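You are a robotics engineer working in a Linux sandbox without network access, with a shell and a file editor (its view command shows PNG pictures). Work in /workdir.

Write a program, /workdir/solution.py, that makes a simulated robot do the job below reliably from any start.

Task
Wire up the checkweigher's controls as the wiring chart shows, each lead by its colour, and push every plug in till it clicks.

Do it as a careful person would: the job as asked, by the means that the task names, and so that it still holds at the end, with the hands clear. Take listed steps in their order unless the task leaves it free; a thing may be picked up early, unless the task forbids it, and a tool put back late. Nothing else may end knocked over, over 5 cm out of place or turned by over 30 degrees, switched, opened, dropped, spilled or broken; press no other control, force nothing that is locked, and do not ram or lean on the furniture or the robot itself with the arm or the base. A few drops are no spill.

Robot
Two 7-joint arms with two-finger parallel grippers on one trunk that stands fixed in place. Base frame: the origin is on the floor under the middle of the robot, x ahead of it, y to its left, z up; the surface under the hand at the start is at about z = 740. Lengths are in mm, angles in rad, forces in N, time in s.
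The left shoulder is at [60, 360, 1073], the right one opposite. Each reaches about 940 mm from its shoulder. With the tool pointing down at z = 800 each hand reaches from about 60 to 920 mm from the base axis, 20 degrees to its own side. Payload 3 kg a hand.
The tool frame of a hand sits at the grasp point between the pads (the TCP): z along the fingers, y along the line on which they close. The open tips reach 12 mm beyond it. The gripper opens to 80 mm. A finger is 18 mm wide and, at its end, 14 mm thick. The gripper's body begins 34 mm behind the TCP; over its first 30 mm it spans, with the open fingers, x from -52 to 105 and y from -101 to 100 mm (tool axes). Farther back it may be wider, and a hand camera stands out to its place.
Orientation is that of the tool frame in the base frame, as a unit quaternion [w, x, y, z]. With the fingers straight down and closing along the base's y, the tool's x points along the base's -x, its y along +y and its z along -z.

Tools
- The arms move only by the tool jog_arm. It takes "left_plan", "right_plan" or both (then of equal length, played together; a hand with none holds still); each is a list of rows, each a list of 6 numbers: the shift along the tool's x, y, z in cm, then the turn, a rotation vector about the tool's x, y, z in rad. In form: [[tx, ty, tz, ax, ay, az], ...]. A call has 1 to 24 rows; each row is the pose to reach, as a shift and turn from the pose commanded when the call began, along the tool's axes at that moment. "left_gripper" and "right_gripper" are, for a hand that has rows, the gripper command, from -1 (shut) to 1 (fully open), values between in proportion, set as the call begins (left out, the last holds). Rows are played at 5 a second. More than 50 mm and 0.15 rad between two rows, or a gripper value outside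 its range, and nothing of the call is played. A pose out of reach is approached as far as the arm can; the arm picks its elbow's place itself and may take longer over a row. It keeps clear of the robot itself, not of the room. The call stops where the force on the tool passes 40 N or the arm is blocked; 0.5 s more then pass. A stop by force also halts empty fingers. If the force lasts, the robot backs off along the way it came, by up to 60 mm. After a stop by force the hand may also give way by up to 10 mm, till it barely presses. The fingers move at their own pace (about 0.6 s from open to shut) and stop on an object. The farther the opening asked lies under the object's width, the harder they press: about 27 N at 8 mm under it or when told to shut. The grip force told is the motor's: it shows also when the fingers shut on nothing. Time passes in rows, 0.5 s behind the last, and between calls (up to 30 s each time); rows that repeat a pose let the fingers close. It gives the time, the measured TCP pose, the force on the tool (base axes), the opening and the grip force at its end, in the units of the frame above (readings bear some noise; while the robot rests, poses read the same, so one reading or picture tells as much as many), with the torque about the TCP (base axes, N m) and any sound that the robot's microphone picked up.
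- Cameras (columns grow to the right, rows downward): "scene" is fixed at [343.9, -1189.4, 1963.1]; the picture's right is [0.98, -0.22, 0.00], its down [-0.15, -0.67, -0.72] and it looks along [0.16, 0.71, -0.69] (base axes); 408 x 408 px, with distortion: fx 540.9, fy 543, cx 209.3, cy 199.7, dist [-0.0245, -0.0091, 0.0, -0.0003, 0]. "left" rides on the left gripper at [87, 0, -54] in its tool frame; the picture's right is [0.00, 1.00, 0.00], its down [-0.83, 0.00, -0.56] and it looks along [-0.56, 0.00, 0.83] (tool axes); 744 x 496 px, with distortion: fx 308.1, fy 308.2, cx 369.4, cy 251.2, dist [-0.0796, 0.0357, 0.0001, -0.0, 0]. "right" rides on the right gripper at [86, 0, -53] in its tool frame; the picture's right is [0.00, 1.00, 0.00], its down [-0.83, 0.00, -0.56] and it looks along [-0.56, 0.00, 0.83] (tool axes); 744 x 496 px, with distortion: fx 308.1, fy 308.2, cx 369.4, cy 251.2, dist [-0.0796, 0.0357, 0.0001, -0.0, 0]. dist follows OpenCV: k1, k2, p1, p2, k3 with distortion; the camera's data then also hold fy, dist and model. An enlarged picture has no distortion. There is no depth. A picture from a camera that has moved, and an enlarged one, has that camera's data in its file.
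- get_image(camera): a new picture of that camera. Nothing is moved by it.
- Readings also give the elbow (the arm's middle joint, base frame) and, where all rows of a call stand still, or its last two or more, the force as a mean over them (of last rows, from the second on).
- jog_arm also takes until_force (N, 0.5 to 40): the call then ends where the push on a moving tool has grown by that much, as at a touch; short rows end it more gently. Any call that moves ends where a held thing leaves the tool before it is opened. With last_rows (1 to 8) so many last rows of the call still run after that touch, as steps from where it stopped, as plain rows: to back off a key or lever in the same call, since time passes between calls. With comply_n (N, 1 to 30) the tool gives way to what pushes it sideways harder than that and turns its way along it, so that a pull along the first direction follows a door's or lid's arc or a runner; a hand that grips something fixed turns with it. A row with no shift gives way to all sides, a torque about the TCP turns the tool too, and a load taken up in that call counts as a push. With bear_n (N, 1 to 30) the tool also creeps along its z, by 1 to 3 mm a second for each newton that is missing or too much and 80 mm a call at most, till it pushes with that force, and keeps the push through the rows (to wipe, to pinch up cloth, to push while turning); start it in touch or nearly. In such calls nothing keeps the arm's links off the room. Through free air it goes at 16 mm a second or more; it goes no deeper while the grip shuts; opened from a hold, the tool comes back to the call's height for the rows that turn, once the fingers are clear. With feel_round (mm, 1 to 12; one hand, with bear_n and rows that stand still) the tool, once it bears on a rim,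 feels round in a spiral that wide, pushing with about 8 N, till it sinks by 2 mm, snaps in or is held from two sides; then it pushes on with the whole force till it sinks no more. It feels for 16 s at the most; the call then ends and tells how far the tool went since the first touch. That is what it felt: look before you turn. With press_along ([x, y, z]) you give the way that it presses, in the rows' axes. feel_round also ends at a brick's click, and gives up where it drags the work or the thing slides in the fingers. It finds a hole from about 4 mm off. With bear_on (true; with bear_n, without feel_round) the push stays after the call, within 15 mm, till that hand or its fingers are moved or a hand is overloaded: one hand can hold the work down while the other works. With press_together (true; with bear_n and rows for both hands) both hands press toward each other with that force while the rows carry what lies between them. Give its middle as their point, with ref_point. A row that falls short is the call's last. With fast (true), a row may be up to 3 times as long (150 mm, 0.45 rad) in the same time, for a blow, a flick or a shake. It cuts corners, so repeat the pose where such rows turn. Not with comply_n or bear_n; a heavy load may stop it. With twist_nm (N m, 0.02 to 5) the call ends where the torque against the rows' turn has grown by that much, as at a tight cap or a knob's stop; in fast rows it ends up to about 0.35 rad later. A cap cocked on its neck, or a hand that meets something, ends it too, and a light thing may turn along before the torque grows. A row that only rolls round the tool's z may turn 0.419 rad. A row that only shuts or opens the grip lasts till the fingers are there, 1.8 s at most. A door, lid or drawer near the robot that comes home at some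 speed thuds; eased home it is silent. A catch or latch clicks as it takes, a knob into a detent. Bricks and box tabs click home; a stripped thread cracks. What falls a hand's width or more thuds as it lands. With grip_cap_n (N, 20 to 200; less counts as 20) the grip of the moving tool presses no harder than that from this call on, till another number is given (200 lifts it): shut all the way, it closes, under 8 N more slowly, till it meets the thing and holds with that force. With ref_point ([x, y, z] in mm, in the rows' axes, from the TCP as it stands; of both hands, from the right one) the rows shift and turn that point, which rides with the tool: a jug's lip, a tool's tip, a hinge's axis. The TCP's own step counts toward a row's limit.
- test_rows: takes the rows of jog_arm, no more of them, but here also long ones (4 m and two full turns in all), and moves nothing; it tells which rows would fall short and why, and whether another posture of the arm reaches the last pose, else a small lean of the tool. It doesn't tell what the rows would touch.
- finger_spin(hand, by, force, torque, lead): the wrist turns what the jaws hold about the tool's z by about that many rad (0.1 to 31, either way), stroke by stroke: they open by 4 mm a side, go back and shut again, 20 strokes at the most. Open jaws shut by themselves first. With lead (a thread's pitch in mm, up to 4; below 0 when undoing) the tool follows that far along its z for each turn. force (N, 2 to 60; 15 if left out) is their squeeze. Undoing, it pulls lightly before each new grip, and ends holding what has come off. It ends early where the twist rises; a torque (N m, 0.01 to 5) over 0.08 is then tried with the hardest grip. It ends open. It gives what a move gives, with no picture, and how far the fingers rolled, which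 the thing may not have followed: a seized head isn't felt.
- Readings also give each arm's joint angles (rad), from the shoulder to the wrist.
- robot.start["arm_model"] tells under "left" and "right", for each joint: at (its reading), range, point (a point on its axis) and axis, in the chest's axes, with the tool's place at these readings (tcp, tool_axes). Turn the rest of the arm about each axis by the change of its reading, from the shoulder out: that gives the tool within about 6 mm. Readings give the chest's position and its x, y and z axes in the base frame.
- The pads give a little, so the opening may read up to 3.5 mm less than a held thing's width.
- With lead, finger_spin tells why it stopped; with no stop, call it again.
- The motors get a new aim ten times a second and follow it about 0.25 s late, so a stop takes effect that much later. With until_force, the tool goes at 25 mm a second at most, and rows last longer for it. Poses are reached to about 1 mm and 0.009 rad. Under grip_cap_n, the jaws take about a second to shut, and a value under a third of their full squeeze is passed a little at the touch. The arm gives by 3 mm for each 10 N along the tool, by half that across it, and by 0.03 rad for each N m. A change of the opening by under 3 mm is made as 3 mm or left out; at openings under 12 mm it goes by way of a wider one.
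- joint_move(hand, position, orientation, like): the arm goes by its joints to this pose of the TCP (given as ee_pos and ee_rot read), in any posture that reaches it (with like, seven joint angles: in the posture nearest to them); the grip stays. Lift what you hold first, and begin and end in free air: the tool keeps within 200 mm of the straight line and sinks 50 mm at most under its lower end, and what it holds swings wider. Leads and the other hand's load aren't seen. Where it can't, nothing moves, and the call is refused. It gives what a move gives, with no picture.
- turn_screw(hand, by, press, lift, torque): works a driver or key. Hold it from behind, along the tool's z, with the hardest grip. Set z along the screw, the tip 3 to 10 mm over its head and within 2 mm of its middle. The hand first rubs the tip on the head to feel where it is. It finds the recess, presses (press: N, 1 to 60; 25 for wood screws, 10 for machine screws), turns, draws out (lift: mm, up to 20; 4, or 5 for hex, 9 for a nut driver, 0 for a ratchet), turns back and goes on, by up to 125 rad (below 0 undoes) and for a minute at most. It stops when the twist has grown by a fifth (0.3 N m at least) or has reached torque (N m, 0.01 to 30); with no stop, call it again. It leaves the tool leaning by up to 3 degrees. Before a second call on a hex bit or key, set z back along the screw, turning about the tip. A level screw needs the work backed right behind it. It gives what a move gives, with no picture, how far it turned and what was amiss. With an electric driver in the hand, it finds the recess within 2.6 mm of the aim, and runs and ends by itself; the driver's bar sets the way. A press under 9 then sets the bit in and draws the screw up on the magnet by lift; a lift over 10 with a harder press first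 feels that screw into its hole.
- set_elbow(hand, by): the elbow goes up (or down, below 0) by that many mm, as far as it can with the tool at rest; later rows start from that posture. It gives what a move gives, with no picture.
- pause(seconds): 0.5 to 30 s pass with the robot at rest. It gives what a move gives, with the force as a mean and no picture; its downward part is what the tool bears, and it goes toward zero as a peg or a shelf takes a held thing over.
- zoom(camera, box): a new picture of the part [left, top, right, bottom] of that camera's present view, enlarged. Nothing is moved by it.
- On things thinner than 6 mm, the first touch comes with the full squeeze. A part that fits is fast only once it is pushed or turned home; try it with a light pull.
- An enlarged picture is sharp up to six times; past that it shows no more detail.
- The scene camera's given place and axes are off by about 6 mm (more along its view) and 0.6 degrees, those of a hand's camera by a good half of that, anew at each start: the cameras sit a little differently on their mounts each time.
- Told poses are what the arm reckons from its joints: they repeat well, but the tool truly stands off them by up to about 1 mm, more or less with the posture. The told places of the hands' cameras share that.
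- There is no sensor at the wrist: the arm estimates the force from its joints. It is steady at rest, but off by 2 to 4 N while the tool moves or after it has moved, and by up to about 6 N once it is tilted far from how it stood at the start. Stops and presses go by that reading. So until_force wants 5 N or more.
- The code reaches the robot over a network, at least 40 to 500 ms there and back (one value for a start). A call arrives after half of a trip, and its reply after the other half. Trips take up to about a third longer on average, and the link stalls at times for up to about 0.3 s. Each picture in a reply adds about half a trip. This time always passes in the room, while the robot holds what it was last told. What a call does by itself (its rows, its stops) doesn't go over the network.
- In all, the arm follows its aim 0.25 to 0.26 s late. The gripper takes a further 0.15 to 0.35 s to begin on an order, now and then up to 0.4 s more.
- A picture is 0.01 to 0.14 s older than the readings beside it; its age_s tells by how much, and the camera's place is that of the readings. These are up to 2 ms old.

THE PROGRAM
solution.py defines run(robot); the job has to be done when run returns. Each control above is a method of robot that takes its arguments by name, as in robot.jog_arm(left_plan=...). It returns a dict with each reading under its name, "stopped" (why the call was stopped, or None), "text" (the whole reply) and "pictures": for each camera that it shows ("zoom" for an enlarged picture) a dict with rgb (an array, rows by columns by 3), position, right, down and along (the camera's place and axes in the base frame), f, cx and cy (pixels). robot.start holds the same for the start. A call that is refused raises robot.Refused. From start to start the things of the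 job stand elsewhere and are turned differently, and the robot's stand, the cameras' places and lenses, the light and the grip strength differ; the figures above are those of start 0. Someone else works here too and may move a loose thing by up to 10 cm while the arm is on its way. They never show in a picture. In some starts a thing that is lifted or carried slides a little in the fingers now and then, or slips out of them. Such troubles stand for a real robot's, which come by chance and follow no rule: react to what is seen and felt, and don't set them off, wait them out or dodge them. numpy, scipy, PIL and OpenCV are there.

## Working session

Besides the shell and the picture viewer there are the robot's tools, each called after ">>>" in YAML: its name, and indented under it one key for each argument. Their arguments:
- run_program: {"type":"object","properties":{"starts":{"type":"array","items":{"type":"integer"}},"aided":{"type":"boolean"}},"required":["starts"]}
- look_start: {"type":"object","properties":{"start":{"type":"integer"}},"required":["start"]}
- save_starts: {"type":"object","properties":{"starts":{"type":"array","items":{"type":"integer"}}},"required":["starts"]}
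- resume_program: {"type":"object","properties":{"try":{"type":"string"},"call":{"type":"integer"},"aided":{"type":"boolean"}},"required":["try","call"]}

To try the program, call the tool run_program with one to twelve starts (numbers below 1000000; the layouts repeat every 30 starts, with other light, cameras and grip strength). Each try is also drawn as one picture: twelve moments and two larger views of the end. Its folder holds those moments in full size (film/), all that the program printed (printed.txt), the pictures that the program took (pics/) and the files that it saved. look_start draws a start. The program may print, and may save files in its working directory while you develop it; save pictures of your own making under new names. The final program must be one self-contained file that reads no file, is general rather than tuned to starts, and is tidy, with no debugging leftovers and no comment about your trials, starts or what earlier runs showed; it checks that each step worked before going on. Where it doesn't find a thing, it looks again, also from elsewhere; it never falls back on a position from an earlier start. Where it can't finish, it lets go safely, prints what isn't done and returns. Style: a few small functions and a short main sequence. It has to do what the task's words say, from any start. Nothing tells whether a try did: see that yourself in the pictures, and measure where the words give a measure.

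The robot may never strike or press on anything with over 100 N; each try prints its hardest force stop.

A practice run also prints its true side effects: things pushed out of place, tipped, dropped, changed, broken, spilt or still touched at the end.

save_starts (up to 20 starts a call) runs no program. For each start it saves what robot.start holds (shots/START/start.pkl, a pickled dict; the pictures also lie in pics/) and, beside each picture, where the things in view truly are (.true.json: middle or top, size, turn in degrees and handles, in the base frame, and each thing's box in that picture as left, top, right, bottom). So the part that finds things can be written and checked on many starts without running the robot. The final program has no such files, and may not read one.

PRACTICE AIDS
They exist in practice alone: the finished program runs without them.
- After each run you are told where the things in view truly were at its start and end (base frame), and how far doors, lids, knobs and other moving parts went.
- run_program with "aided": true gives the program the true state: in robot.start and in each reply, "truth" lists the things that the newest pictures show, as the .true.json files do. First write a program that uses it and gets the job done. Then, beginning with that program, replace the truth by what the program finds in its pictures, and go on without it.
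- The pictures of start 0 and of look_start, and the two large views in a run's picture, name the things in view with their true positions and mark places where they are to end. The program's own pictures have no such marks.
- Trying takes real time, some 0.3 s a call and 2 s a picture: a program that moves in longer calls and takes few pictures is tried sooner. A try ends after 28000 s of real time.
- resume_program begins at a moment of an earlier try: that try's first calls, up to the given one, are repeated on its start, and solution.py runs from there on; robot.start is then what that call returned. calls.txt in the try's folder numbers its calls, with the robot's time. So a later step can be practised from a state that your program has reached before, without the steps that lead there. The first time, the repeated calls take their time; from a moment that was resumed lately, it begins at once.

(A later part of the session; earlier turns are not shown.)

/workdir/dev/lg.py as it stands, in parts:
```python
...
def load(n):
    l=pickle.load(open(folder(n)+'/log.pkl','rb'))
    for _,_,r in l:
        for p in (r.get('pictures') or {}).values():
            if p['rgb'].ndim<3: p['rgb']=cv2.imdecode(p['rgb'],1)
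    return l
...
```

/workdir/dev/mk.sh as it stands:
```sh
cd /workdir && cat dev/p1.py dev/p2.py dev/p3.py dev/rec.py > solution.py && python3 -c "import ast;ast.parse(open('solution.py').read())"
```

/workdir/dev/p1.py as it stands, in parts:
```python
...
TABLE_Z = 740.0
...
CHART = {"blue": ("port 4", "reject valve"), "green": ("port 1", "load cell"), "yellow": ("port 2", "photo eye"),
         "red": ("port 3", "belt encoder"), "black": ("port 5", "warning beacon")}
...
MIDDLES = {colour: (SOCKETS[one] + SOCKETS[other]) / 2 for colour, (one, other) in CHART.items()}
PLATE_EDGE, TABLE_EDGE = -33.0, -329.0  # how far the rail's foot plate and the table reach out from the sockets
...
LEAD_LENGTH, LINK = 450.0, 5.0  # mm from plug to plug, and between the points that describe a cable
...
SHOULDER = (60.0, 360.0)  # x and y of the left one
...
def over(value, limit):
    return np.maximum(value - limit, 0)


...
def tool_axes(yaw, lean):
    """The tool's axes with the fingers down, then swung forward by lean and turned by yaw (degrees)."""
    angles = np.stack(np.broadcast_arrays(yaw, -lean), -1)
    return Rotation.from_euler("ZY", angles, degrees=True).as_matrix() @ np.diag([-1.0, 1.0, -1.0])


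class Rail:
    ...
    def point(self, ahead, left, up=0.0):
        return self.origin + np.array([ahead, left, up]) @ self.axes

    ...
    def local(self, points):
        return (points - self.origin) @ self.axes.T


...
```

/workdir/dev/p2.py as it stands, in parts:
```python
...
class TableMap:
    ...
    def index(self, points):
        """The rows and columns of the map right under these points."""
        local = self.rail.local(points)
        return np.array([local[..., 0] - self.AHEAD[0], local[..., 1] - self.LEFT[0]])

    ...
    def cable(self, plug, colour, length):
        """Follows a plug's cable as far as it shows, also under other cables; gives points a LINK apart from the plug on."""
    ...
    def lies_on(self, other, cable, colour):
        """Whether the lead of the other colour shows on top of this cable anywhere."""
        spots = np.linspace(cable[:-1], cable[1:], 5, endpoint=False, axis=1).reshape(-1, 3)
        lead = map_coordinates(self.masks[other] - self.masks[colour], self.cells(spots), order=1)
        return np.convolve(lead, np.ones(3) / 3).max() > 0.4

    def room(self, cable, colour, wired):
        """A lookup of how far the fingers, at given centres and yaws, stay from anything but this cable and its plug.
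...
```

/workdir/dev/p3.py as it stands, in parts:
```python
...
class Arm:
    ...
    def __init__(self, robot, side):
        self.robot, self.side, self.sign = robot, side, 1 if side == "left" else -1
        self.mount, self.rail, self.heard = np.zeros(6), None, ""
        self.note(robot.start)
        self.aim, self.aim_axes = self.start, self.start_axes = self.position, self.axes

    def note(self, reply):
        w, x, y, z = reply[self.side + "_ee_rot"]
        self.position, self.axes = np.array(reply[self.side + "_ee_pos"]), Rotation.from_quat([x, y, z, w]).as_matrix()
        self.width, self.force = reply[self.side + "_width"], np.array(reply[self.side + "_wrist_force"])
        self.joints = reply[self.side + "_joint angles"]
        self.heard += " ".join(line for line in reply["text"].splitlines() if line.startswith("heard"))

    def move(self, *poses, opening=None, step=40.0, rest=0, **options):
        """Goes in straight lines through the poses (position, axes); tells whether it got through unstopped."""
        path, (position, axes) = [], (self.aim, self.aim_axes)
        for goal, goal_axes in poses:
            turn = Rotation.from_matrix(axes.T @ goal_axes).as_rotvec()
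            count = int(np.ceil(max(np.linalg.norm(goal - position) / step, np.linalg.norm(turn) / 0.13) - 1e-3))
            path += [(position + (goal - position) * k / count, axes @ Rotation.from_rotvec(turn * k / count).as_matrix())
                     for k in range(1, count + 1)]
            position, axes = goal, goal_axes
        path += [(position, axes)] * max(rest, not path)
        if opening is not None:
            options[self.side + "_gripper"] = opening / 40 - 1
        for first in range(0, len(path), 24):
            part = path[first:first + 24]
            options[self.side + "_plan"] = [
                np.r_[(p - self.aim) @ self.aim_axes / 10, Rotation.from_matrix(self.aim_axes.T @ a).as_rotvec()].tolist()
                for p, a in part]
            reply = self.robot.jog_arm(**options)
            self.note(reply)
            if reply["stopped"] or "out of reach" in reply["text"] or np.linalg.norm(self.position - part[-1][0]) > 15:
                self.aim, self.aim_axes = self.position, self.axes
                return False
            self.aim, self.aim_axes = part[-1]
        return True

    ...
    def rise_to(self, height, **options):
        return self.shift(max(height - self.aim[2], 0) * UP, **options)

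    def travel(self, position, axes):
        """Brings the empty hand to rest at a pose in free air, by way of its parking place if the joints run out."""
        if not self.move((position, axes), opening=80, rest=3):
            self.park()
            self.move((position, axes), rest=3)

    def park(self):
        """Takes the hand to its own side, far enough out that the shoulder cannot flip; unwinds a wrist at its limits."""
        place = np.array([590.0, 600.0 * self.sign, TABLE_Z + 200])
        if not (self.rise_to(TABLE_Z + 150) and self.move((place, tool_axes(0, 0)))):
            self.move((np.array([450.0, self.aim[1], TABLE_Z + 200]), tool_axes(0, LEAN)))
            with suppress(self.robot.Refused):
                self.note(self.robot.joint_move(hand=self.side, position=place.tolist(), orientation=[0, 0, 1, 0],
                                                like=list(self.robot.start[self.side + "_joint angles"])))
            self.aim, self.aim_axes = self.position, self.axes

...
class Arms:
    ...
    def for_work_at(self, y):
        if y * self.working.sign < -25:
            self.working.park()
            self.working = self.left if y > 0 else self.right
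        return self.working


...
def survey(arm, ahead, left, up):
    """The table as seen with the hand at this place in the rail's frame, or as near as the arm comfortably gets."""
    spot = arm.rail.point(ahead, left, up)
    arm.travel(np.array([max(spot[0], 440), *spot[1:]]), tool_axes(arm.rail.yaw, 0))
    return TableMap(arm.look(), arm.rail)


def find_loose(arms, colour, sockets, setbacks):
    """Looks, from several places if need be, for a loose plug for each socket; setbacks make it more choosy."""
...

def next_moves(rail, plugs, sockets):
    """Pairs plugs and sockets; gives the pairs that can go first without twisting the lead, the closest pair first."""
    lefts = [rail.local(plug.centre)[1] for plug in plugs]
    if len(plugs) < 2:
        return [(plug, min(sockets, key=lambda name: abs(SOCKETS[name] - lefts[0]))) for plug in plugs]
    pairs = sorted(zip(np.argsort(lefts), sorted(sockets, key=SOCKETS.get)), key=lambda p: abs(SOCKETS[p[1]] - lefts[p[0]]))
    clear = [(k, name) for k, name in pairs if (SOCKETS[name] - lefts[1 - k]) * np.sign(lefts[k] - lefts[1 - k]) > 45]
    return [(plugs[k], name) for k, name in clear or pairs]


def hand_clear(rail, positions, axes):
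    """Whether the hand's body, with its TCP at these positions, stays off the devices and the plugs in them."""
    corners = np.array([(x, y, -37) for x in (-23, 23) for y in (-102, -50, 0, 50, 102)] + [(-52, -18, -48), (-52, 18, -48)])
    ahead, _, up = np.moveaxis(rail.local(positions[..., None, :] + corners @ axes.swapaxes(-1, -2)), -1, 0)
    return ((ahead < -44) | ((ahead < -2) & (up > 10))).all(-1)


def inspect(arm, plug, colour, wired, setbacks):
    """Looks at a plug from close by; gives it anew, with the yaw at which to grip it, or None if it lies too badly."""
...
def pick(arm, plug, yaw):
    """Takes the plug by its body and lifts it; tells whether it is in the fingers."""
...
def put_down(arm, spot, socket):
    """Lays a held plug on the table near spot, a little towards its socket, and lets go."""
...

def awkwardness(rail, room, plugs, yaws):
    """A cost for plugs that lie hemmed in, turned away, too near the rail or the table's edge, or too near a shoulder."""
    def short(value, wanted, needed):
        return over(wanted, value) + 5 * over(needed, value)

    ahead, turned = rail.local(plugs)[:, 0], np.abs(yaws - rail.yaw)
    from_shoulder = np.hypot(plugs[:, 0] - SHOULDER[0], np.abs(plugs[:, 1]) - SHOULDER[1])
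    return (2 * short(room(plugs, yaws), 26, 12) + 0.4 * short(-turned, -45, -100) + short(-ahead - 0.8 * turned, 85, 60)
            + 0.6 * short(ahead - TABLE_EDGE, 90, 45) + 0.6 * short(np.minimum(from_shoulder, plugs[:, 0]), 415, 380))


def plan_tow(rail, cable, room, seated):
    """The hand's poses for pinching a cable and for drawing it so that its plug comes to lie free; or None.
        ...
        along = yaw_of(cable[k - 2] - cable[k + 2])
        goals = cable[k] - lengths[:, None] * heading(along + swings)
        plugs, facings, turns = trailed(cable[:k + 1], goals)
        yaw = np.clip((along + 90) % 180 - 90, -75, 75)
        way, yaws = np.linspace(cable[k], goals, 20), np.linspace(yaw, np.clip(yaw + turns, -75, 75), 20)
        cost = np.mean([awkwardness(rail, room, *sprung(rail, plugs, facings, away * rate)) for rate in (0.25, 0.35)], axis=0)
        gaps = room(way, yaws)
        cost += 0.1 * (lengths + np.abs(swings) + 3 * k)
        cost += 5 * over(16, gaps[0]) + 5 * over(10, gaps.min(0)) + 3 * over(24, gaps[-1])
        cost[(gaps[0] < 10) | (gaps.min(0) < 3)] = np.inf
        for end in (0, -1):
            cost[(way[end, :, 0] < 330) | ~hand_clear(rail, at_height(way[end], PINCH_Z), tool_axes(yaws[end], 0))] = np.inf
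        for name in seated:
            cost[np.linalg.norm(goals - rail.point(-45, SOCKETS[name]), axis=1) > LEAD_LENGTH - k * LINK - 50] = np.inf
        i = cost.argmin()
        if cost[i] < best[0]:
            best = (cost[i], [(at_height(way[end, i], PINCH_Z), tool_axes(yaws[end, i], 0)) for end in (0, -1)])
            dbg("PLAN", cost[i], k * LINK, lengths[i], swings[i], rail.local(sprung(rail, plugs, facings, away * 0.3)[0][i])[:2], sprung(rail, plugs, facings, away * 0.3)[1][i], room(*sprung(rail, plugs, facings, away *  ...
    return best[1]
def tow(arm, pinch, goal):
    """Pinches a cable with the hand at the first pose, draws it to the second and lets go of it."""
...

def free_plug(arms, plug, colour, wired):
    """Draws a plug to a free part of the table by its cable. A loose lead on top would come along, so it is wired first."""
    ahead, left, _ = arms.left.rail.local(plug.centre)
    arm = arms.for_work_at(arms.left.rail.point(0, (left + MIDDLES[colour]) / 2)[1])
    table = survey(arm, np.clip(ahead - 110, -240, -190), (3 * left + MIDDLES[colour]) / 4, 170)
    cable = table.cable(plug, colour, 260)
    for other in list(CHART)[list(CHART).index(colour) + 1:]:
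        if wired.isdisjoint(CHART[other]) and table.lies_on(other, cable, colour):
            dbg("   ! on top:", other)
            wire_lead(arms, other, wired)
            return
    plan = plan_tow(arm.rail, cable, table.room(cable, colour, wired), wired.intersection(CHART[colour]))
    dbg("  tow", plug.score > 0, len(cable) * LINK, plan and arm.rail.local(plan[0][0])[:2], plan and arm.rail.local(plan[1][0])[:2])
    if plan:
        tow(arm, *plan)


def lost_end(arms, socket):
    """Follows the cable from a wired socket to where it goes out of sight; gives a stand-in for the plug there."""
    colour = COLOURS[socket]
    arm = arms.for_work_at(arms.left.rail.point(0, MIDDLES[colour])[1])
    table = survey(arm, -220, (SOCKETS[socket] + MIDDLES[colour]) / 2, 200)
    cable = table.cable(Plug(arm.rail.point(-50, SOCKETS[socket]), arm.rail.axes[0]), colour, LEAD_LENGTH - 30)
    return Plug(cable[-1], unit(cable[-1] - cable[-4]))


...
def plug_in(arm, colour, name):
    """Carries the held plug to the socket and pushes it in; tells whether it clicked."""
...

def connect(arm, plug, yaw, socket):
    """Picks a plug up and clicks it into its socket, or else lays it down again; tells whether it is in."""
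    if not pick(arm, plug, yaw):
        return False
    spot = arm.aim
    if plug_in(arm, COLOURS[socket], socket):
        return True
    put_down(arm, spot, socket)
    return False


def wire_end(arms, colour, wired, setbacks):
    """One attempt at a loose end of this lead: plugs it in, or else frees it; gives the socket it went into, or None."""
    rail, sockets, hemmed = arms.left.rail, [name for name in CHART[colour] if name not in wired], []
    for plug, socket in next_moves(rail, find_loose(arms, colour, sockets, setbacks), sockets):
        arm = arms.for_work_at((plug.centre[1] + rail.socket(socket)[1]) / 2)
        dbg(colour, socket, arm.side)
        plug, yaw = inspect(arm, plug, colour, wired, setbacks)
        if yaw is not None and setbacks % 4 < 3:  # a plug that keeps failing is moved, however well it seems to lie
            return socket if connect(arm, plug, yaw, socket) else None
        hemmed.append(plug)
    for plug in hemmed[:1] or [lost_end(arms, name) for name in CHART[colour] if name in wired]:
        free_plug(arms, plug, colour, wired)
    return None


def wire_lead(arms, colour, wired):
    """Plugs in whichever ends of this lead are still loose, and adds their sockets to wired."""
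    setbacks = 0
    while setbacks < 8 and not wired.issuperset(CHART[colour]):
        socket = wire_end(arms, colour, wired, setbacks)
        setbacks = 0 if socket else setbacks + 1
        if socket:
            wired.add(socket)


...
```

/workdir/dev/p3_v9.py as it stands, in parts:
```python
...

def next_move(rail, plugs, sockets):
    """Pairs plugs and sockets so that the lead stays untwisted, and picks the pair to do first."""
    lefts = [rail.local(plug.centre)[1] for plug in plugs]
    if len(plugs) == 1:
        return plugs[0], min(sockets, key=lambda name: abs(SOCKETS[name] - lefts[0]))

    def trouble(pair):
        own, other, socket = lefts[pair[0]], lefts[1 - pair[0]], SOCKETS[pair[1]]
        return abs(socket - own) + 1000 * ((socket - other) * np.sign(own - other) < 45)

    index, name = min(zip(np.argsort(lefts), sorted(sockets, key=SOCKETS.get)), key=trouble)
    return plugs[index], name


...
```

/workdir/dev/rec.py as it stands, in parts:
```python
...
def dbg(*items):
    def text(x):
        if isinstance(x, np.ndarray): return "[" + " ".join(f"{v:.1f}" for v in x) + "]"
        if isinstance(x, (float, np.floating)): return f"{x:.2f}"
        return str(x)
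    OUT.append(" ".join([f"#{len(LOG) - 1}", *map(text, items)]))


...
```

View /workdir/v/a.png

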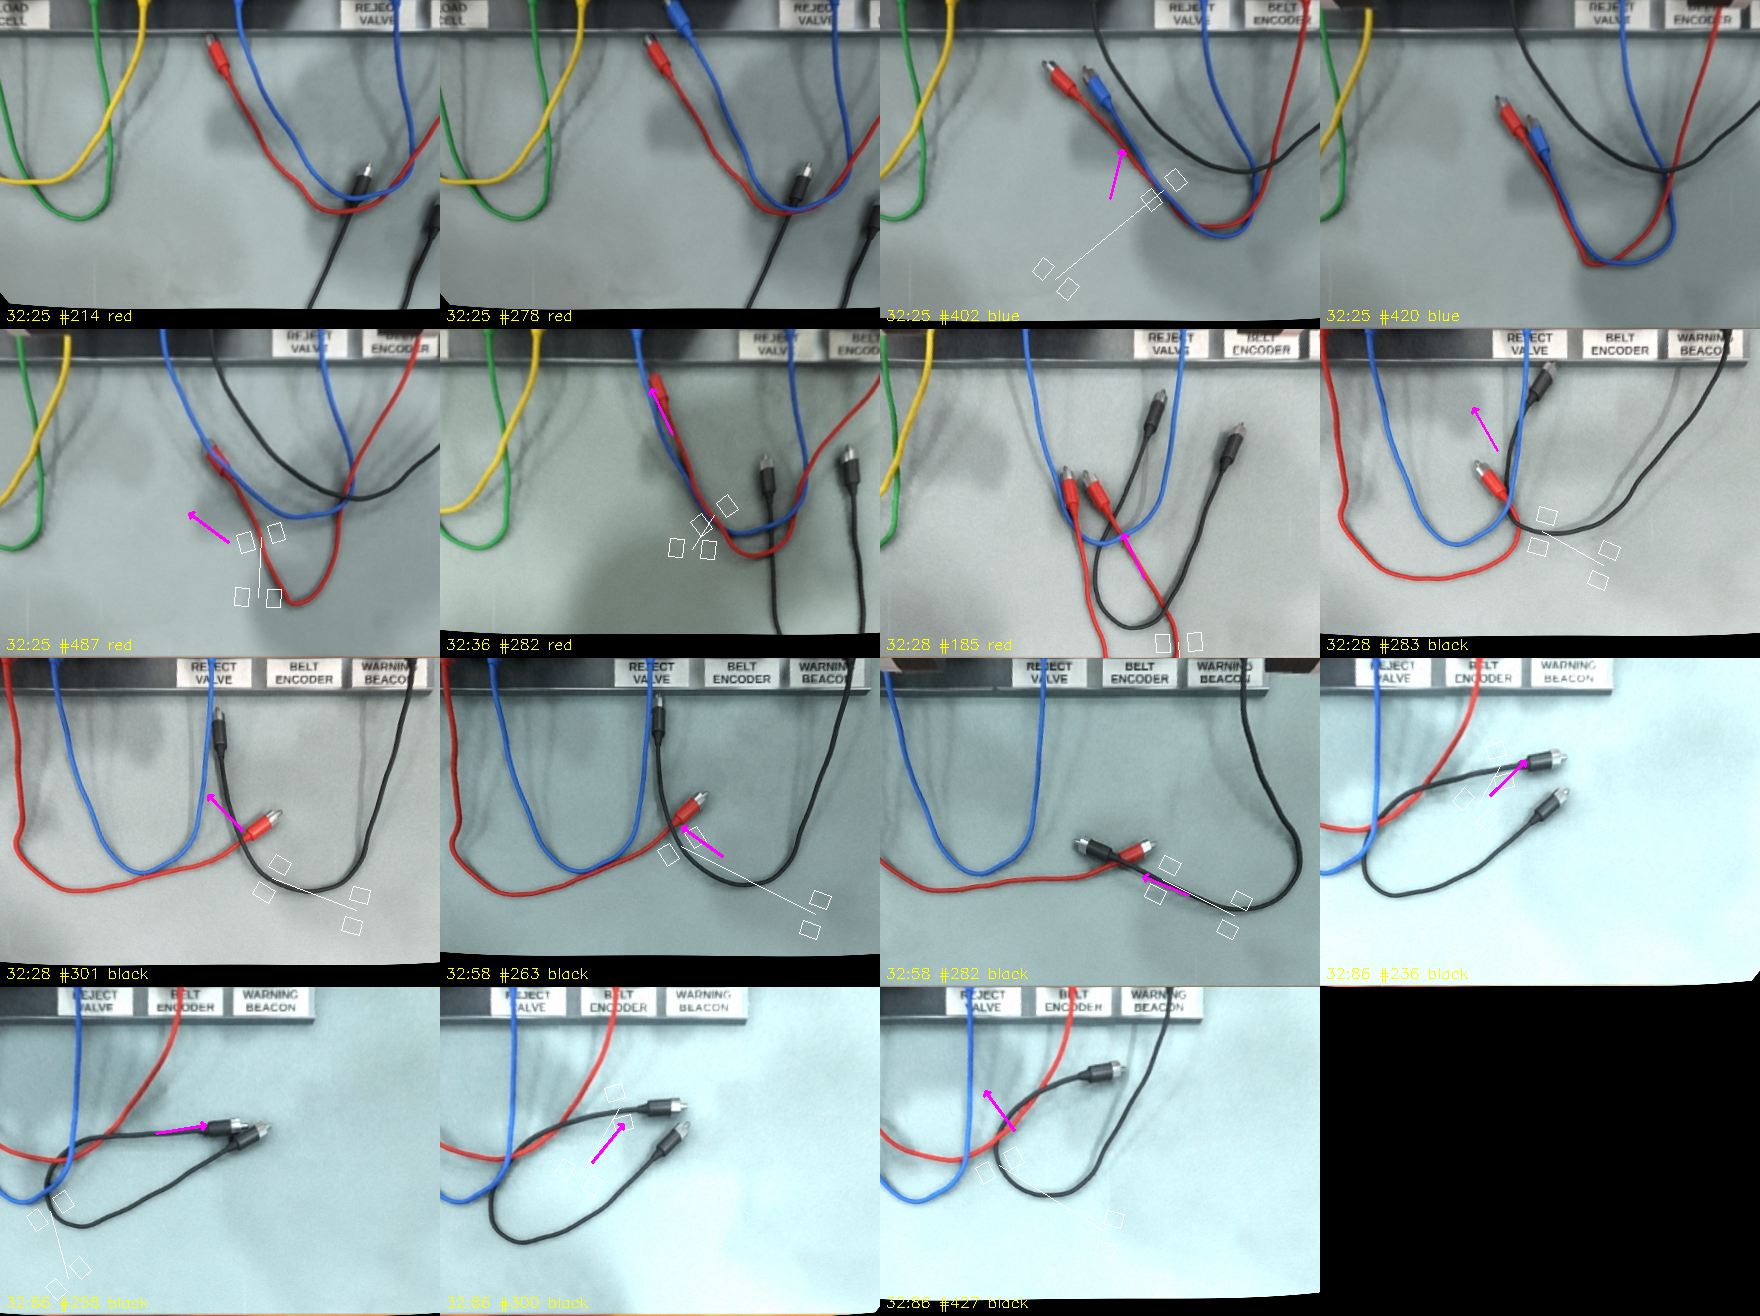

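```bash
cd /workdir; cat > dev/jt2.py <<'E'
import sys; sys.path.insert(0,'dev'); import lg, numpy as np
L=lg.load(sys.argv[1]); s=sys.argv[4]
for i in range(int(sys.argv[2]),int(sys.argv[3])+1):
    n,kw,r=L[i]
    if n in('jog_arm','joint_move'): print(i,n,len(kw.get(s+'_plan',[])),r[s+'_ee_pos'],np.round(r[s+'_joint angles'],2).tolist(),r[s+'_elbow'],[t[:150] for t in r['text'].splitlines() if 'reach' in t])
print([np.round(j['range'],2).tolist() for j in L[0][2]['arm_model'][s]['joints']] if 'joints' in L[0][2]['arm_model'][s] else L[0][2]['arm_model'][s].keys())
E
python3 dev/jt2.py 32:86 271 296 right; python3 dev/jt2.py 32:86 315 332 right; python3 dev/jt2.py 31:86 274 300 right;  python3 dev/jt2.py 32:36 120 140 left
```

```text
273 jog_arm 11 [459.4, -302.2, 877.5] [-1.21, -0.18, 1.42, 2.7, 0.37, 0.5, 0.91] [121.0, -291.1, 1386.0] []
276 jog_arm 7 [471.9, -275.8, 785.6] [-1.71, -0.63, 2.25, 2.66, 0.41, 0.11, 1.25] [155.8, -144.0, 1298.0] []
277 jog_arm 7 [472.5, -275.2, 761.1] [-1.82, -0.67, 2.37, 2.63, 0.43, 0.05, 1.25] [176.0, -139.0, 1282.9] []
278 jog_arm 3 [472.2, -275.3, 756.1] [-1.84, -0.68, 2.39, 2.62, 0.43, 0.04, 1.26] [180.1, -138.0, 1280.3] []
279 jog_arm 2 [472.2, -275.3, 756.1] [-1.84, -0.68, 2.39, 2.62, 0.43, 0.04, 1.26] [180.1, -138.0, 1280.3] []
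280 jog_arm 6 [461.1, -256.4, 776.0] [-1.68, -0.65, 2.28, 2.66, 0.44, 0.11, 1.29] [146.9, -134.0, 1292.0] []
281 jog_arm 3 [460.6, -256.4, 818.2] [-1.47, -0.59, 2.05, 2.7, 0.4, 0.22, 1.28] [111.0, -147.0, 1315.0] []
282 jog_arm 11 [602.2, -302.2, 825.6] [-2.82, -0.43, 2.88, 2.46, -0.35, -0.19, 0.46] [261.0, -315.9, 1327.0] []
285 jog_arm 9 [603.7, -316.7, 817.7] [-2.87, -0.46, 2.87, 2.44, -0.47, -0.19, 0.54] [267.7, -323.9, 1322.0] ['right hand out of reach, approached as far as the arm can: row 3 (row 3: joint 1, 3 at its end (1 is at the shoulder); short by 10.0 mm and 0.017 rad)']
286 jog_arm 4 [583.1, -316.7, 817.8] [-2.8, -0.43, 2.81, 2.51, -0.45, -0.23, 0.54] [260.0, -317.0, 1327.2] []
287 jog_arm 1 [583.2, -316.7, 817.9] [-2.8, -0.43, 2.81, 2.51, -0.45, -0.23, 0.54] [260.0, -317.0, 1327.2] []
288 jog_arm 11 [487.8, -270.6, 778.0] [-2.27, -0.58, 2.46, 2.72, -0.42, -0.51, 0.77] [245.0, -219.9, 1302.9] []
289 jog_arm 7 [488.6, -270.4, 757.1] [-2.29, -0.66, 2.49, 2.69, -0.41, -0.56, 0.8] [259.0, -208.1, 1282.0] []
290 jog_arm 2 [488.5, -270.4, 757.2] [-2.29, -0.66, 2.49, 2.69, -0.41, -0.56, 0.8] [259.0, -208.1, 1282.0] []
291 jog_arm 5 [452.3, -270.1, 834.1] [-1.98, -0.31, 2.19, 2.9, -0.34, -0.39, 0.64] [178.1, -255.0, 1359.0] []
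292 jog_arm 7 [468.0, -189.7, 929.1] [-1.39, 0.36, 1.74, 2.55, -0.55, 0.74, 0.79] [158.0, -442.1, 1373.0] []
296 jog_arm 12 [544.5, -294.3, 876.9] [-0.89, 0.31, 0.98, 2.42, -0.48, 0.6, 1.52] [202.0, -426.2, 1359.9] []
dict_keys(['at', 'range', 'point', 'axis', 'slides', 'tcp', 'tool_axes'])
315 jog_arm 11 [527.9, -289.1, 877.4] [-0.45, 0.16, 0.58, 2.48, -0.18, 0.54, 1.28] [185.0, -370.1, 1374.1] []
318 jog_arm 7 [498.2, -289.1, 785.5] [1.25, 0.59, -0.87, 2.62, 0.02, 0.07, 1.45] [190.0, -172.2, 1306.0] []
319 jog_arm 7 [498.1, -288.1, 769.1] [1.19, 0.63, -0.8, 2.61, 0.04, 0.03, 1.46] [201.0, -166.0, 1295.0] []
320 jog_arm 2 [498.1, -288.1, 769.2] [1.19, 0.63, -0.8, 2.61, 0.04, 0.04, 1.46] [201.0, -166.0, 1295.0] []
321 jog_arm 5 [478.8, -258.3, 845.5] [1.67, 0.46, -1.23, 2.69, -0.0, 0.25, 1.49] [119.9, -186.9, 1344.0] []
322 jog_arm 12 [468.8, -189.6, 930.1] [2.49, 0.15, -2.07, 2.57, 0.21, 0.66, 0.24] [97.9, -298.0, 1391.1] []
326 jog_arm 11 [487.8, -316.7, 877.5] [2.09, -0.07, -2.01, 2.63, -0.13, 0.49, 1.19] [153.0, -372.1, 1386.0] []
329 jog_arm 7 [497.2, -293.8, 848.5] [2.77, -0.17, -2.62, 2.58, -1.01, 0.48, 2.06] [189.0, -366.0, 1373.0] ['right hand out of reach, approached as far as the arm can: row 4 (row 4: joint 7 at its end (1 is at the shoulder); short by 9.0 mm and 0.087 rad)']
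330 jog_arm 22 [498.5, -294.5, 842.7] [2.85, -0.18, -2.7, 2.57, -1.03, 0.47, 2.08] [194.1, -364.1, 1371.0] ['right hand out of reach, approached as far as the arm can: row 3 (row 3: joint 1, 7 at its end (1 is at the shoulder); short by 6.0 mm and 0.017 rad)']
331 jog_arm 2 [498.6, -294.5, 842.7] [2.85, -0.18, -2.7, 2.57, -1.03, 0.47, 2.08] [194.1, -364.1, 1371.0] []
332 jog_arm 5 [482.8, -269.0, 922.5] [2.58, 0.15, -2.29, 2.66, -0.45, 0.53, 1.68] [98.0, -311.0, 1393.8] []
dict_keys(['at', 'range', 'point', 'axis', 'slides', 'tcp', 'tool_axes'])
276 jog_arm 11 [444.2, -300.2, 876.8] [-1.57, 1.12, 1.58, 2.64, -1.34, 1.18, 2.02] [142.1, -644.0, 1212.2] []
279 jog_arm 7 [435.7, -286.7, 785.2] [-1.74, -0.52, 2.14, 2.79, -0.31, 0.01, 1.79] [161.9, -179.0, 1325.1] []
280 jog_arm 7 [435.0, -286.3, 760.0] [-1.84, -0.6, 2.26, 2.76, -0.29, -0.06, 1.81] [181.0, -163.1, 1303.9] []
281 jog_arm 3 [436.3, -286.8, 755.5] [-1.86, -0.62, 2.28, 2.75, -0.29, -0.07, 1.81] [185.2, -161.1, 1299.9] []
282 jog_arm 2 [436.3, -286.9, 755.4] [-1.86, -0.62, 2.28, 2.75, -0.29, -0.07, 1.81] [185.2, -161.1, 1299.9] []
283 jog_arm 6 [423.5, -267.7, 775.1] [-1.7, -0.55, 2.21, 2.79, -0.13, 0.01, 1.72] [150.9, -163.2, 1317.1] []
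284 jog_arm 3 [424.1, -267.7, 817.2] [-1.44, -0.45, 1.93, 2.83, -0.14, 0.12, 1.68] [114.9, -189.1, 1346.1] []
285 jog_arm 13 [602.0, -301.7, 825.5] [-2.84, -0.44, 2.81, 2.4, -0.82, -0.18, 0.87] [264.9, -323.9, 1325.1] []
288 jog_arm 9 [605.0, -319.8, 815.7] [-2.85, -0.5, 2.75, 2.33, -1.09, -0.21, 1.11] [278.1, -327.2, 1313.9] ['right hand out of reach, approached as far as the arm can: row 3 (row 3: joint 1 at its end (1 is at the shoulder); short by 7.0 mm and 0.0 rad)']
289 jog_arm 4 [584.9, -319.3, 815.7] [-2.71, -0.49, 2.61, 2.4, -1.05, -0.28, 1.1] [269.9, -307.9, 1318.1] []
290 jog_arm 1 [584.6, -319.2, 817.8] [-2.72, -0.48, 2.62, 2.4, -1.06, -0.27, 1.1] [269.1, -311.1, 1318.9] []
291 jog_arm 10 [488.6, -283.0, 778.3] [-2.19, -0.66, 2.31, 2.7, -0.64, -0.58, 0.97] [246.9, -202.1, 1289.1] []
292 jog_arm 7 [488.8, -283.0, 757.0] [-2.37, -0.65, 2.54, 2.7, -0.39, -0.57, 0.72] [268.1, -223.9, 1283.9] []
293 jog_arm 2 [488.8, -283.1, 757.0] [-2.37, -0.65, 2.54, 2.7, -0.39, -0.57, 0.72] [268.2, -222.9, 1283.9] []
294 jog_arm 5 [452.3, -283.1, 833.9] [-2.08, -0.29, 2.26, 2.91, -0.31, -0.4, 0.56] [182.9, -269.0, 1360.9] []
295 jog_arm 7 [468.5, -190.0, 930.2] [-0.62, -0.14, 1.03, 2.57, 0.2, 0.66, 0.25] [98.1, -300.0, 1392.1] []
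299 jog_arm 8 [516.6, -270.0, 877.0] [-0.71, 0.18, 0.87, 2.51, -0.27, 0.54, 0.99] [184.0, -383.1, 1374.0] []
dict_keys(['at', 'range', 'point', 'axis', 'slides', 'tcp', 'tool_axes'])
120 jog_arm 3 [549.9, 394.2, 756.1] [-0.96, 0.88, 0.97, 2.39, 1.08, -0.44, -1.9] [271.8, 544.9, 1239.0] []
121 jog_arm 2 [549.9, 394.2, 756.0] [-0.96, 0.88, 0.97, 2.39, 1.08, -0.44, -1.9] [271.8, 544.9, 1239.0] []
122 jog_arm 6 [529.7, 403.6, 776.2] [-1.02, 0.76, 0.99, 2.5, 1.02, -0.38, -1.8] [250.1, 538.1, 1270.0] []
123 jog_arm 3 [529.8, 403.6, 816.9] [-0.98, 0.52, 0.98, 2.54, 1.14, -0.2, -1.77] [225.9, 485.9, 1324.0] []
124 jog_arm 8 [604.9, 340.9, 825.4] [-0.46, 0.63, 0.74, 2.18, 1.55, -0.45, -1.57] [295.0, 415.1, 1292.9] []
127 jog_arm 9 [625.0, 364.9, 788.3] [-0.38, 0.7, 0.59, 2.12, 1.43, -0.38, -1.49] [313.9, 413.1, 1271.0] []
128 jog_arm 1 [624.9, 364.9, 788.2] [-0.38, 0.7, 0.6, 2.12, 1.43, -0.38, -1.49] [313.9, 413.1, 1271.0] []
129 jog_arm 8 [638.2, 364.9, 788.7] [-0.38, 0.75, 0.6, 1.99, 1.66, -0.4, -1.75] [322.9, 414.0, 1259.1] []
130 jog_arm 2 [638.2, 365.0, 788.6] [-0.36, 0.74, 0.58, 2.01, 1.62, -0.38, -1.7] [322.1, 411.1, 1261.0] []
131 jog_arm 2 [638.2, 365.0, 788.6] [-0.36, 0.74, 0.58, 2.01, 1.62, -0.38, -1.7] [322.1, 411.1, 1261.0] []
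132 jog_arm 5 [604.2, 364.7, 865.4] [-0.58, 0.57, 0.82, 2.1, 1.9, -0.46, -1.97] [275.0, 429.0, 1309.1] []
133 jog_arm 8 [534.3, 301.4, 897.4] [-0.1, 0.39, 0.31, 2.0, 2.85, -0.57, -2.73] [253.8, 354.1, 1335.1] ['left hand out of reach, approached as far as the arm can: row 3 (row 3: joint 5, 6 at its end (1 is at the shoulder); short by 16.0 mm and 0.035 rad)']
134 jog_arm 1 [534.4, 301.5, 897.2] [-0.1, 0.39, 0.31, 2.0, 2.85, -0.57, -2.73] [253.8, 354.1, 1335.1] []
135 jog_arm 8 [535.9, 320.5, 897.8] [-0.16, 0.39, 0.33, 2.0, 2.86, -0.57, -2.78] [253.9, 364.0, 1336.1] ['left hand out of reach, approached as far as the arm can: row 1 (row 1: joint 5, 6 at its end (1 is at the shoulder); short by 20.0 mm and 0.035 rad)']
136 jog_arm 3 [464.7, 320.2, 933.6] [-0.44, 0.02, 0.63, 2.4, 2.88, -0.35, -2.72] [146.9, 347.3, 1387.0] ['left hand out of reach, approached as far as the arm can: row 3 (row 3: joint 5 at its end (1 is at the shoulder); short by 16.0 mm and 0.035 rad)']
137 joint_move 0 [589.6, 600.0, 940.0] [-0.38, 0.26, -0.05, 2.09, 0.01, 0.79, -0.43] [207.9, 423.1, 1356.9] []
138 jog_arm 13 [469.1, 242.8, 930.5] [0.0, -0.13, 0.28, 2.63, 0.06, 0.64, 0.23] [98.0, 337.0, 1397.0] []
dict_keys(['at', 'range', 'point', 'axis', 'slides', 'tcp', 'tool_axes'])
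```

```bash
cd /workdir; cp dev/p3.py dev/p3_v10.py; python3 - <<'E'
def sub(f,a,b):
    s=open(f).read(); assert s.count(a)==1,(f,a,s.count(a)); open(f,'w').write(s.replace(a,b))
f='dev/p3.py'
s=open(f).read(); old=open('dev/p3_v9.py').read()
a=s.index('def next_moves'); b=s.index('def hand_clear')
s=s[:a]+old[old.index('def next_move('):old.index('def hand_clear')]+s[b:]
a=s.index('def free_plug'); b=s.index('def lost_end')
s=s[:a]+'''def free_plug(arms, plug, other_ends, colour, wired):
    """Draws a plug to a free part of the table by its cable. A loose lead on top would come along, so it is wired first."""
    ahead, left, _ = arms.left.rail.local(plug.centre)
    arm = arms.for_work_at(arms.left.rail.point(0, (left + MIDDLES[colour]) / 2)[1])
    table = survey(arm, np.clip(ahead - 110, -240, -190), (3 * left + MIDDLES[colour]) / 4, 170)
    cables = [table.cable(end, colour, 260) for end in (plug, *other_ends)]
    for later in list(CHART)[list(CHART).index(colour) + 1:]:
        if wired.isdisjoint(CHART[later]) and any(table.lies_on(later, cable, colour) for cable in cables):
            dbg("   ! on top:", later)
            wire_lead(arms, later, wired)
            return
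    plan = plan_tow(arm.rail, cables[0], table.room(cables[0], colour, wired), wired.intersection(CHART[colour]))
    dbg("  tow", plug.score > 0, len(cables[0]) * LINK, plan and arm.rail.local(plan[0][0])[:2], plan and arm.rail.local(plan[1][0])[:2])
    if plan:
        tow(arm, *plan)


'''+s[b:]
a=s.index('def connect('); b=s.index('def wire_lead')
s=s[:a]+'''def wire_end(arms, colour, wired, setbacks):
    """One attempt at a loose end of this lead; gives the socket it went into, or None if it is still loose."""
    rail, sockets = arms.left.rail, [name for name in CHART[colour] if name not in wired]
    plugs = find_loose(arms, colour, sockets, setbacks)
    if not plugs:
        for socket in wired.intersection(CHART[colour]):
            free_plug(arms, lost_end(arms, socket), [], colour, wired)
        return None
    chosen, socket = next_move(rail, plugs, sockets)
    arm = arms.for_work_at((chosen.centre[1] + rail.socket(socket)[1]) / 2)
    dbg(colour, socket, arm.side)
    plug, yaw = inspect(arm, chosen, colour, wired, setbacks)
    if yaw is None or setbacks % 4 == 3:  # a plug that keeps failing is moved, however well it seems to lie
        free_plug(arms, plug, [end for end in plugs if end is not chosen], colour, wired)
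    elif pick(arm, plug, yaw):
        spot = arm.aim
        if plug_in(arm, colour, socket):
            return socket
        put_down(arm, spot, socket)
    return None


'''+s[b:]
open(f,'w').write(s)
sub(f,'''        cost += 5 * over(16, gaps[0]) + 5 * over(10, gaps.min(0)) + 3 * over(24, gaps[-1])
        cost[(gaps[0] < 10) | (gaps.min(0) < 3)] = np.inf
''','''        cost += 5 * shortfall(gaps[0], 16, 11) + 5 * shortfall(gaps.min(0), 10, 5) + 3 * over(24, gaps[-1])
''')
sub(f,'''def awkwardness(rail, room, plugs, yaws):
    """A cost for plugs that lie hemmed in, turned away, too near the rail or the table's edge, or too near a shoulder."""
    def short(value, wanted, needed):
        return over(wanted, value) + 5 * over(needed, value)

    ahead, turned = rail.local(plugs)[:, 0], np.abs(yaws - rail.yaw)
    from_shoulder = np.hypot(plugs[:, 0] - SHOULDER[0], np.abs(plugs[:, 1]) - SHOULDER[1])
    return (2 * short(room(plugs, yaws), 26, 12) + 0.4 * short(-turned, -45, -100) + short(-ahead - 0.8 * turned, 85, 60)
            + 0.6 * short(ahead - TABLE_EDGE, 90, 45) + 0.6 * short(np.minimum(from_shoulder, plugs[:, 0]), 415, 380))
''','''def shortfall(value, wanted, needed):
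    """A cost that grows slowly below what is wanted, and fast below what is needed."""
    return over(wanted, value) + 5 * over(needed, value)


def awkwardness(rail, room, plugs, yaws):
    """A cost for plugs that lie hemmed in, turned away, too near the rail or the table's edge, or too near a shoulder."""
    ahead, turned = rail.local(plugs)[:, 0], np.abs(yaws - rail.yaw)
    from_shoulder = np.hypot(plugs[:, 0] - SHOULDER[0], np.abs(plugs[:, 1]) - SHOULDER[1])
    return (2 * shortfall(room(plugs, yaws), 26, 12) + 0.4 * shortfall(-turned, -45, -100)
            + shortfall(-ahead - 0.8 * turned, 85, 60) + 0.6 * shortfall(ahead - TABLE_EDGE, 90, 45)
            + 0.6 * shortfall(np.minimum(from_shoulder, plugs[:, 0]), 415, 380))
''')
sub(f,'''        self.mount, self.rail, self.heard = np.zeros(6), None, ""
''','''        self.mount, self.rail, self.heard, self.wound_up = np.zeros(6), None, "", False
''')
sub(f,'''        self.heard += " ".join(line for line in reply["text"].splitlines() if line.startswith("heard"))
''','''        self.heard += " ".join(line for line in reply["text"].splitlines() if line.startswith("heard"))
        self.wound_up |= "out of reach" in reply["text"]
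''')
sub(f,'''        """Brings the empty hand to rest at a pose in free air, by way of its parking place if the joints run out."""
        if not self.move((position, axes), opening=80, rest=3):
            self.park()
            self.move((position, axes), rest=3)
''','''        """Brings the empty hand to rest at a pose in free air, by way of its parking place if a joint has run out."""
        if self.wound_up or not self.move((position, axes), opening=80, rest=3):
            self.park()
            self.move((position, axes), opening=80, rest=3)
''')
sub(f,'''        """Takes the hand to its own side, far enough out that the shoulder cannot flip; unwinds a wrist at its limits."""
''','''        """Takes the hand to its own side, far enough out that the shoulder cannot flip; unwinds joints that have run out."""
''')
sub(f,'''        if not (self.rise_to(TABLE_Z + 150) and self.move((place, tool_axes(0, 0)))):
''','''        if not self.rise_to(TABLE_Z + 150) or self.wound_up or not self.move((place, tool_axes(0, 0))):
''')
sub(f,'''            self.aim, self.aim_axes = self.position, self.axes

    def grip(''','''            self.aim, self.aim_axes, self.wound_up = self.position, self.axes, False

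    def grip(''')
E
sh dev/mk.sh; grep -n "out of reach" start0/*.txt 2>/dev/null | head -3; python3 - <<'E'
import sys; sys.path.insert(0,'/workdir/dev'); import lg
L=lg.load('32:26'); print('out of reach' in L[0][2]['text'], L[0][2]['text'][:300])
E
python3 dev/t17.py 32:25@214,278,402,420,487 32:36@219,238,260,282 31:51 31:36 31:59@200 31:34
```

```text
False time: 0.0
left_ee_pos: [515.1, 221.7, 1016.3]
left_ee_rot: [0.0, 0.001, 1.0, 0.0]
left_wrist_force: [0.0, 0.0, 0.0]
left_ft_torque: [0.0, 0.0, 0.0]
left_width: 79.9
left_finger_force: 0.1
left_joint angles: [0.209, -0.147, 0.084, 2.388, 0.016, 0.899, 0.283]
left_elbow: [93.1, 346.1, 1398.0]
right_ee
32:25 214 red 1 [205.3, 110.0, 100, -30, [-157.6, -34.0], 43.5, 37.8, 6.3, 6.3]
32:25 278 red 1 [191.9, 60.0, 60, -30, [-115.2, -26.5], 32.6, 33.7, 6.4, 6.4]
32:25 402 blue 2 [55.8, 120.0, 140, -90, [-179.2, -103.8], -13.3, 13.2, 20.2, 18.6]
32:25 420 blue 2 [362.6, 50.0, 90, -80, [-197.2, -84.8], -38.0, 28.9, 5.4, 0.9]
32:25 487 red 1 [17.2, 90.0, 60, -20, [-201.9, -83.1], 54.5, 34.9, 18.2, 18.2]
32:36 219 red 1 [78.5, 110.0, 110, -60, [-162.4, -62.4], 44.4, 27.8, 12.3, 4.8]
32:36 238 red 1 [110.7, 110.0, 100, -70, [-145.0, -61.5], 40.1, 13.9, 11.6, 5.9]
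32:36 260 red 1 [45.1, 110.0, 90, -50, [-161.9, -54.7], 44.2, 22.2, 13.5, 10.9]
32:36 282 red 1 [198.6, 140.0, 40, -70, [-87.6, -67.6], 25.9, 1.0, 11.9, 11.9]
31:51 140 yellow 1 [18.5, 60.0, 60, -30, [-182.8, 214.7], -55.3, 31.5, 29.8, 29.8]
31:51 182 red 0 [72.5, 160.0, 60, 50, [-152.5, -199.6], 27.7, 10.0, 18.6, 12.6]
31:51 199 red 0 [95.9, 50.0, 60, 80, [-124.1, -208.7], 79.9, 22.8, 13.4, 5.9]
31:51 218 red 0 [47.5, 200.0, 30, -30, [-176.9, -196.9], 59.2, 16.7, 22.1, 22.1]
31:51 237 red 0 [43.6, 180.0, 30, -70, [-184.8, -210.2], 56.5, 16.9, 23.3, 23.3]
31:51 277 red 1 [13.7, 40.0, 50, 0, [-220.0, -168.2], 60.6, 28.2, 19.1, 19.1]
31:36 145 yellow 1 [12.0, 40.0, 50, -30, [-153.2, 222.0], -45.4, 31.8, 17.1, 17.1]
31:36 191 red 0 [101.5, 150.0, 150, -80, [-184.7, -38.3], -18.0, 9.0, 15.0, 15.0]
31:36 215 red 0 [7.4, 40.0, 50, 0, [-220.2, -27.3], -43.5, 29.4, 20.4, 20.4]
31:36 284 black 0 [10.6, 60.0, 70, 0, [-220.2, -178.9], 4.7, 27.3, 19.9, 19.9]
31:59 200 red 0 [41.8, 120.0, 110, -10, [-252.3, -176.1], -11.4, 18.7, 18.8, 18.8]
31:34 164 red 0 [26.2, 120.0, 130, -60, [-230.0, -48.1], -23.5, 35.1, 23.0, 23.0]
31:34 205 red 1 [32.0, 60.0, 70, -50, [-239.9, -55.8], -81.0, 29.4, 51.9, 51.9]
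```

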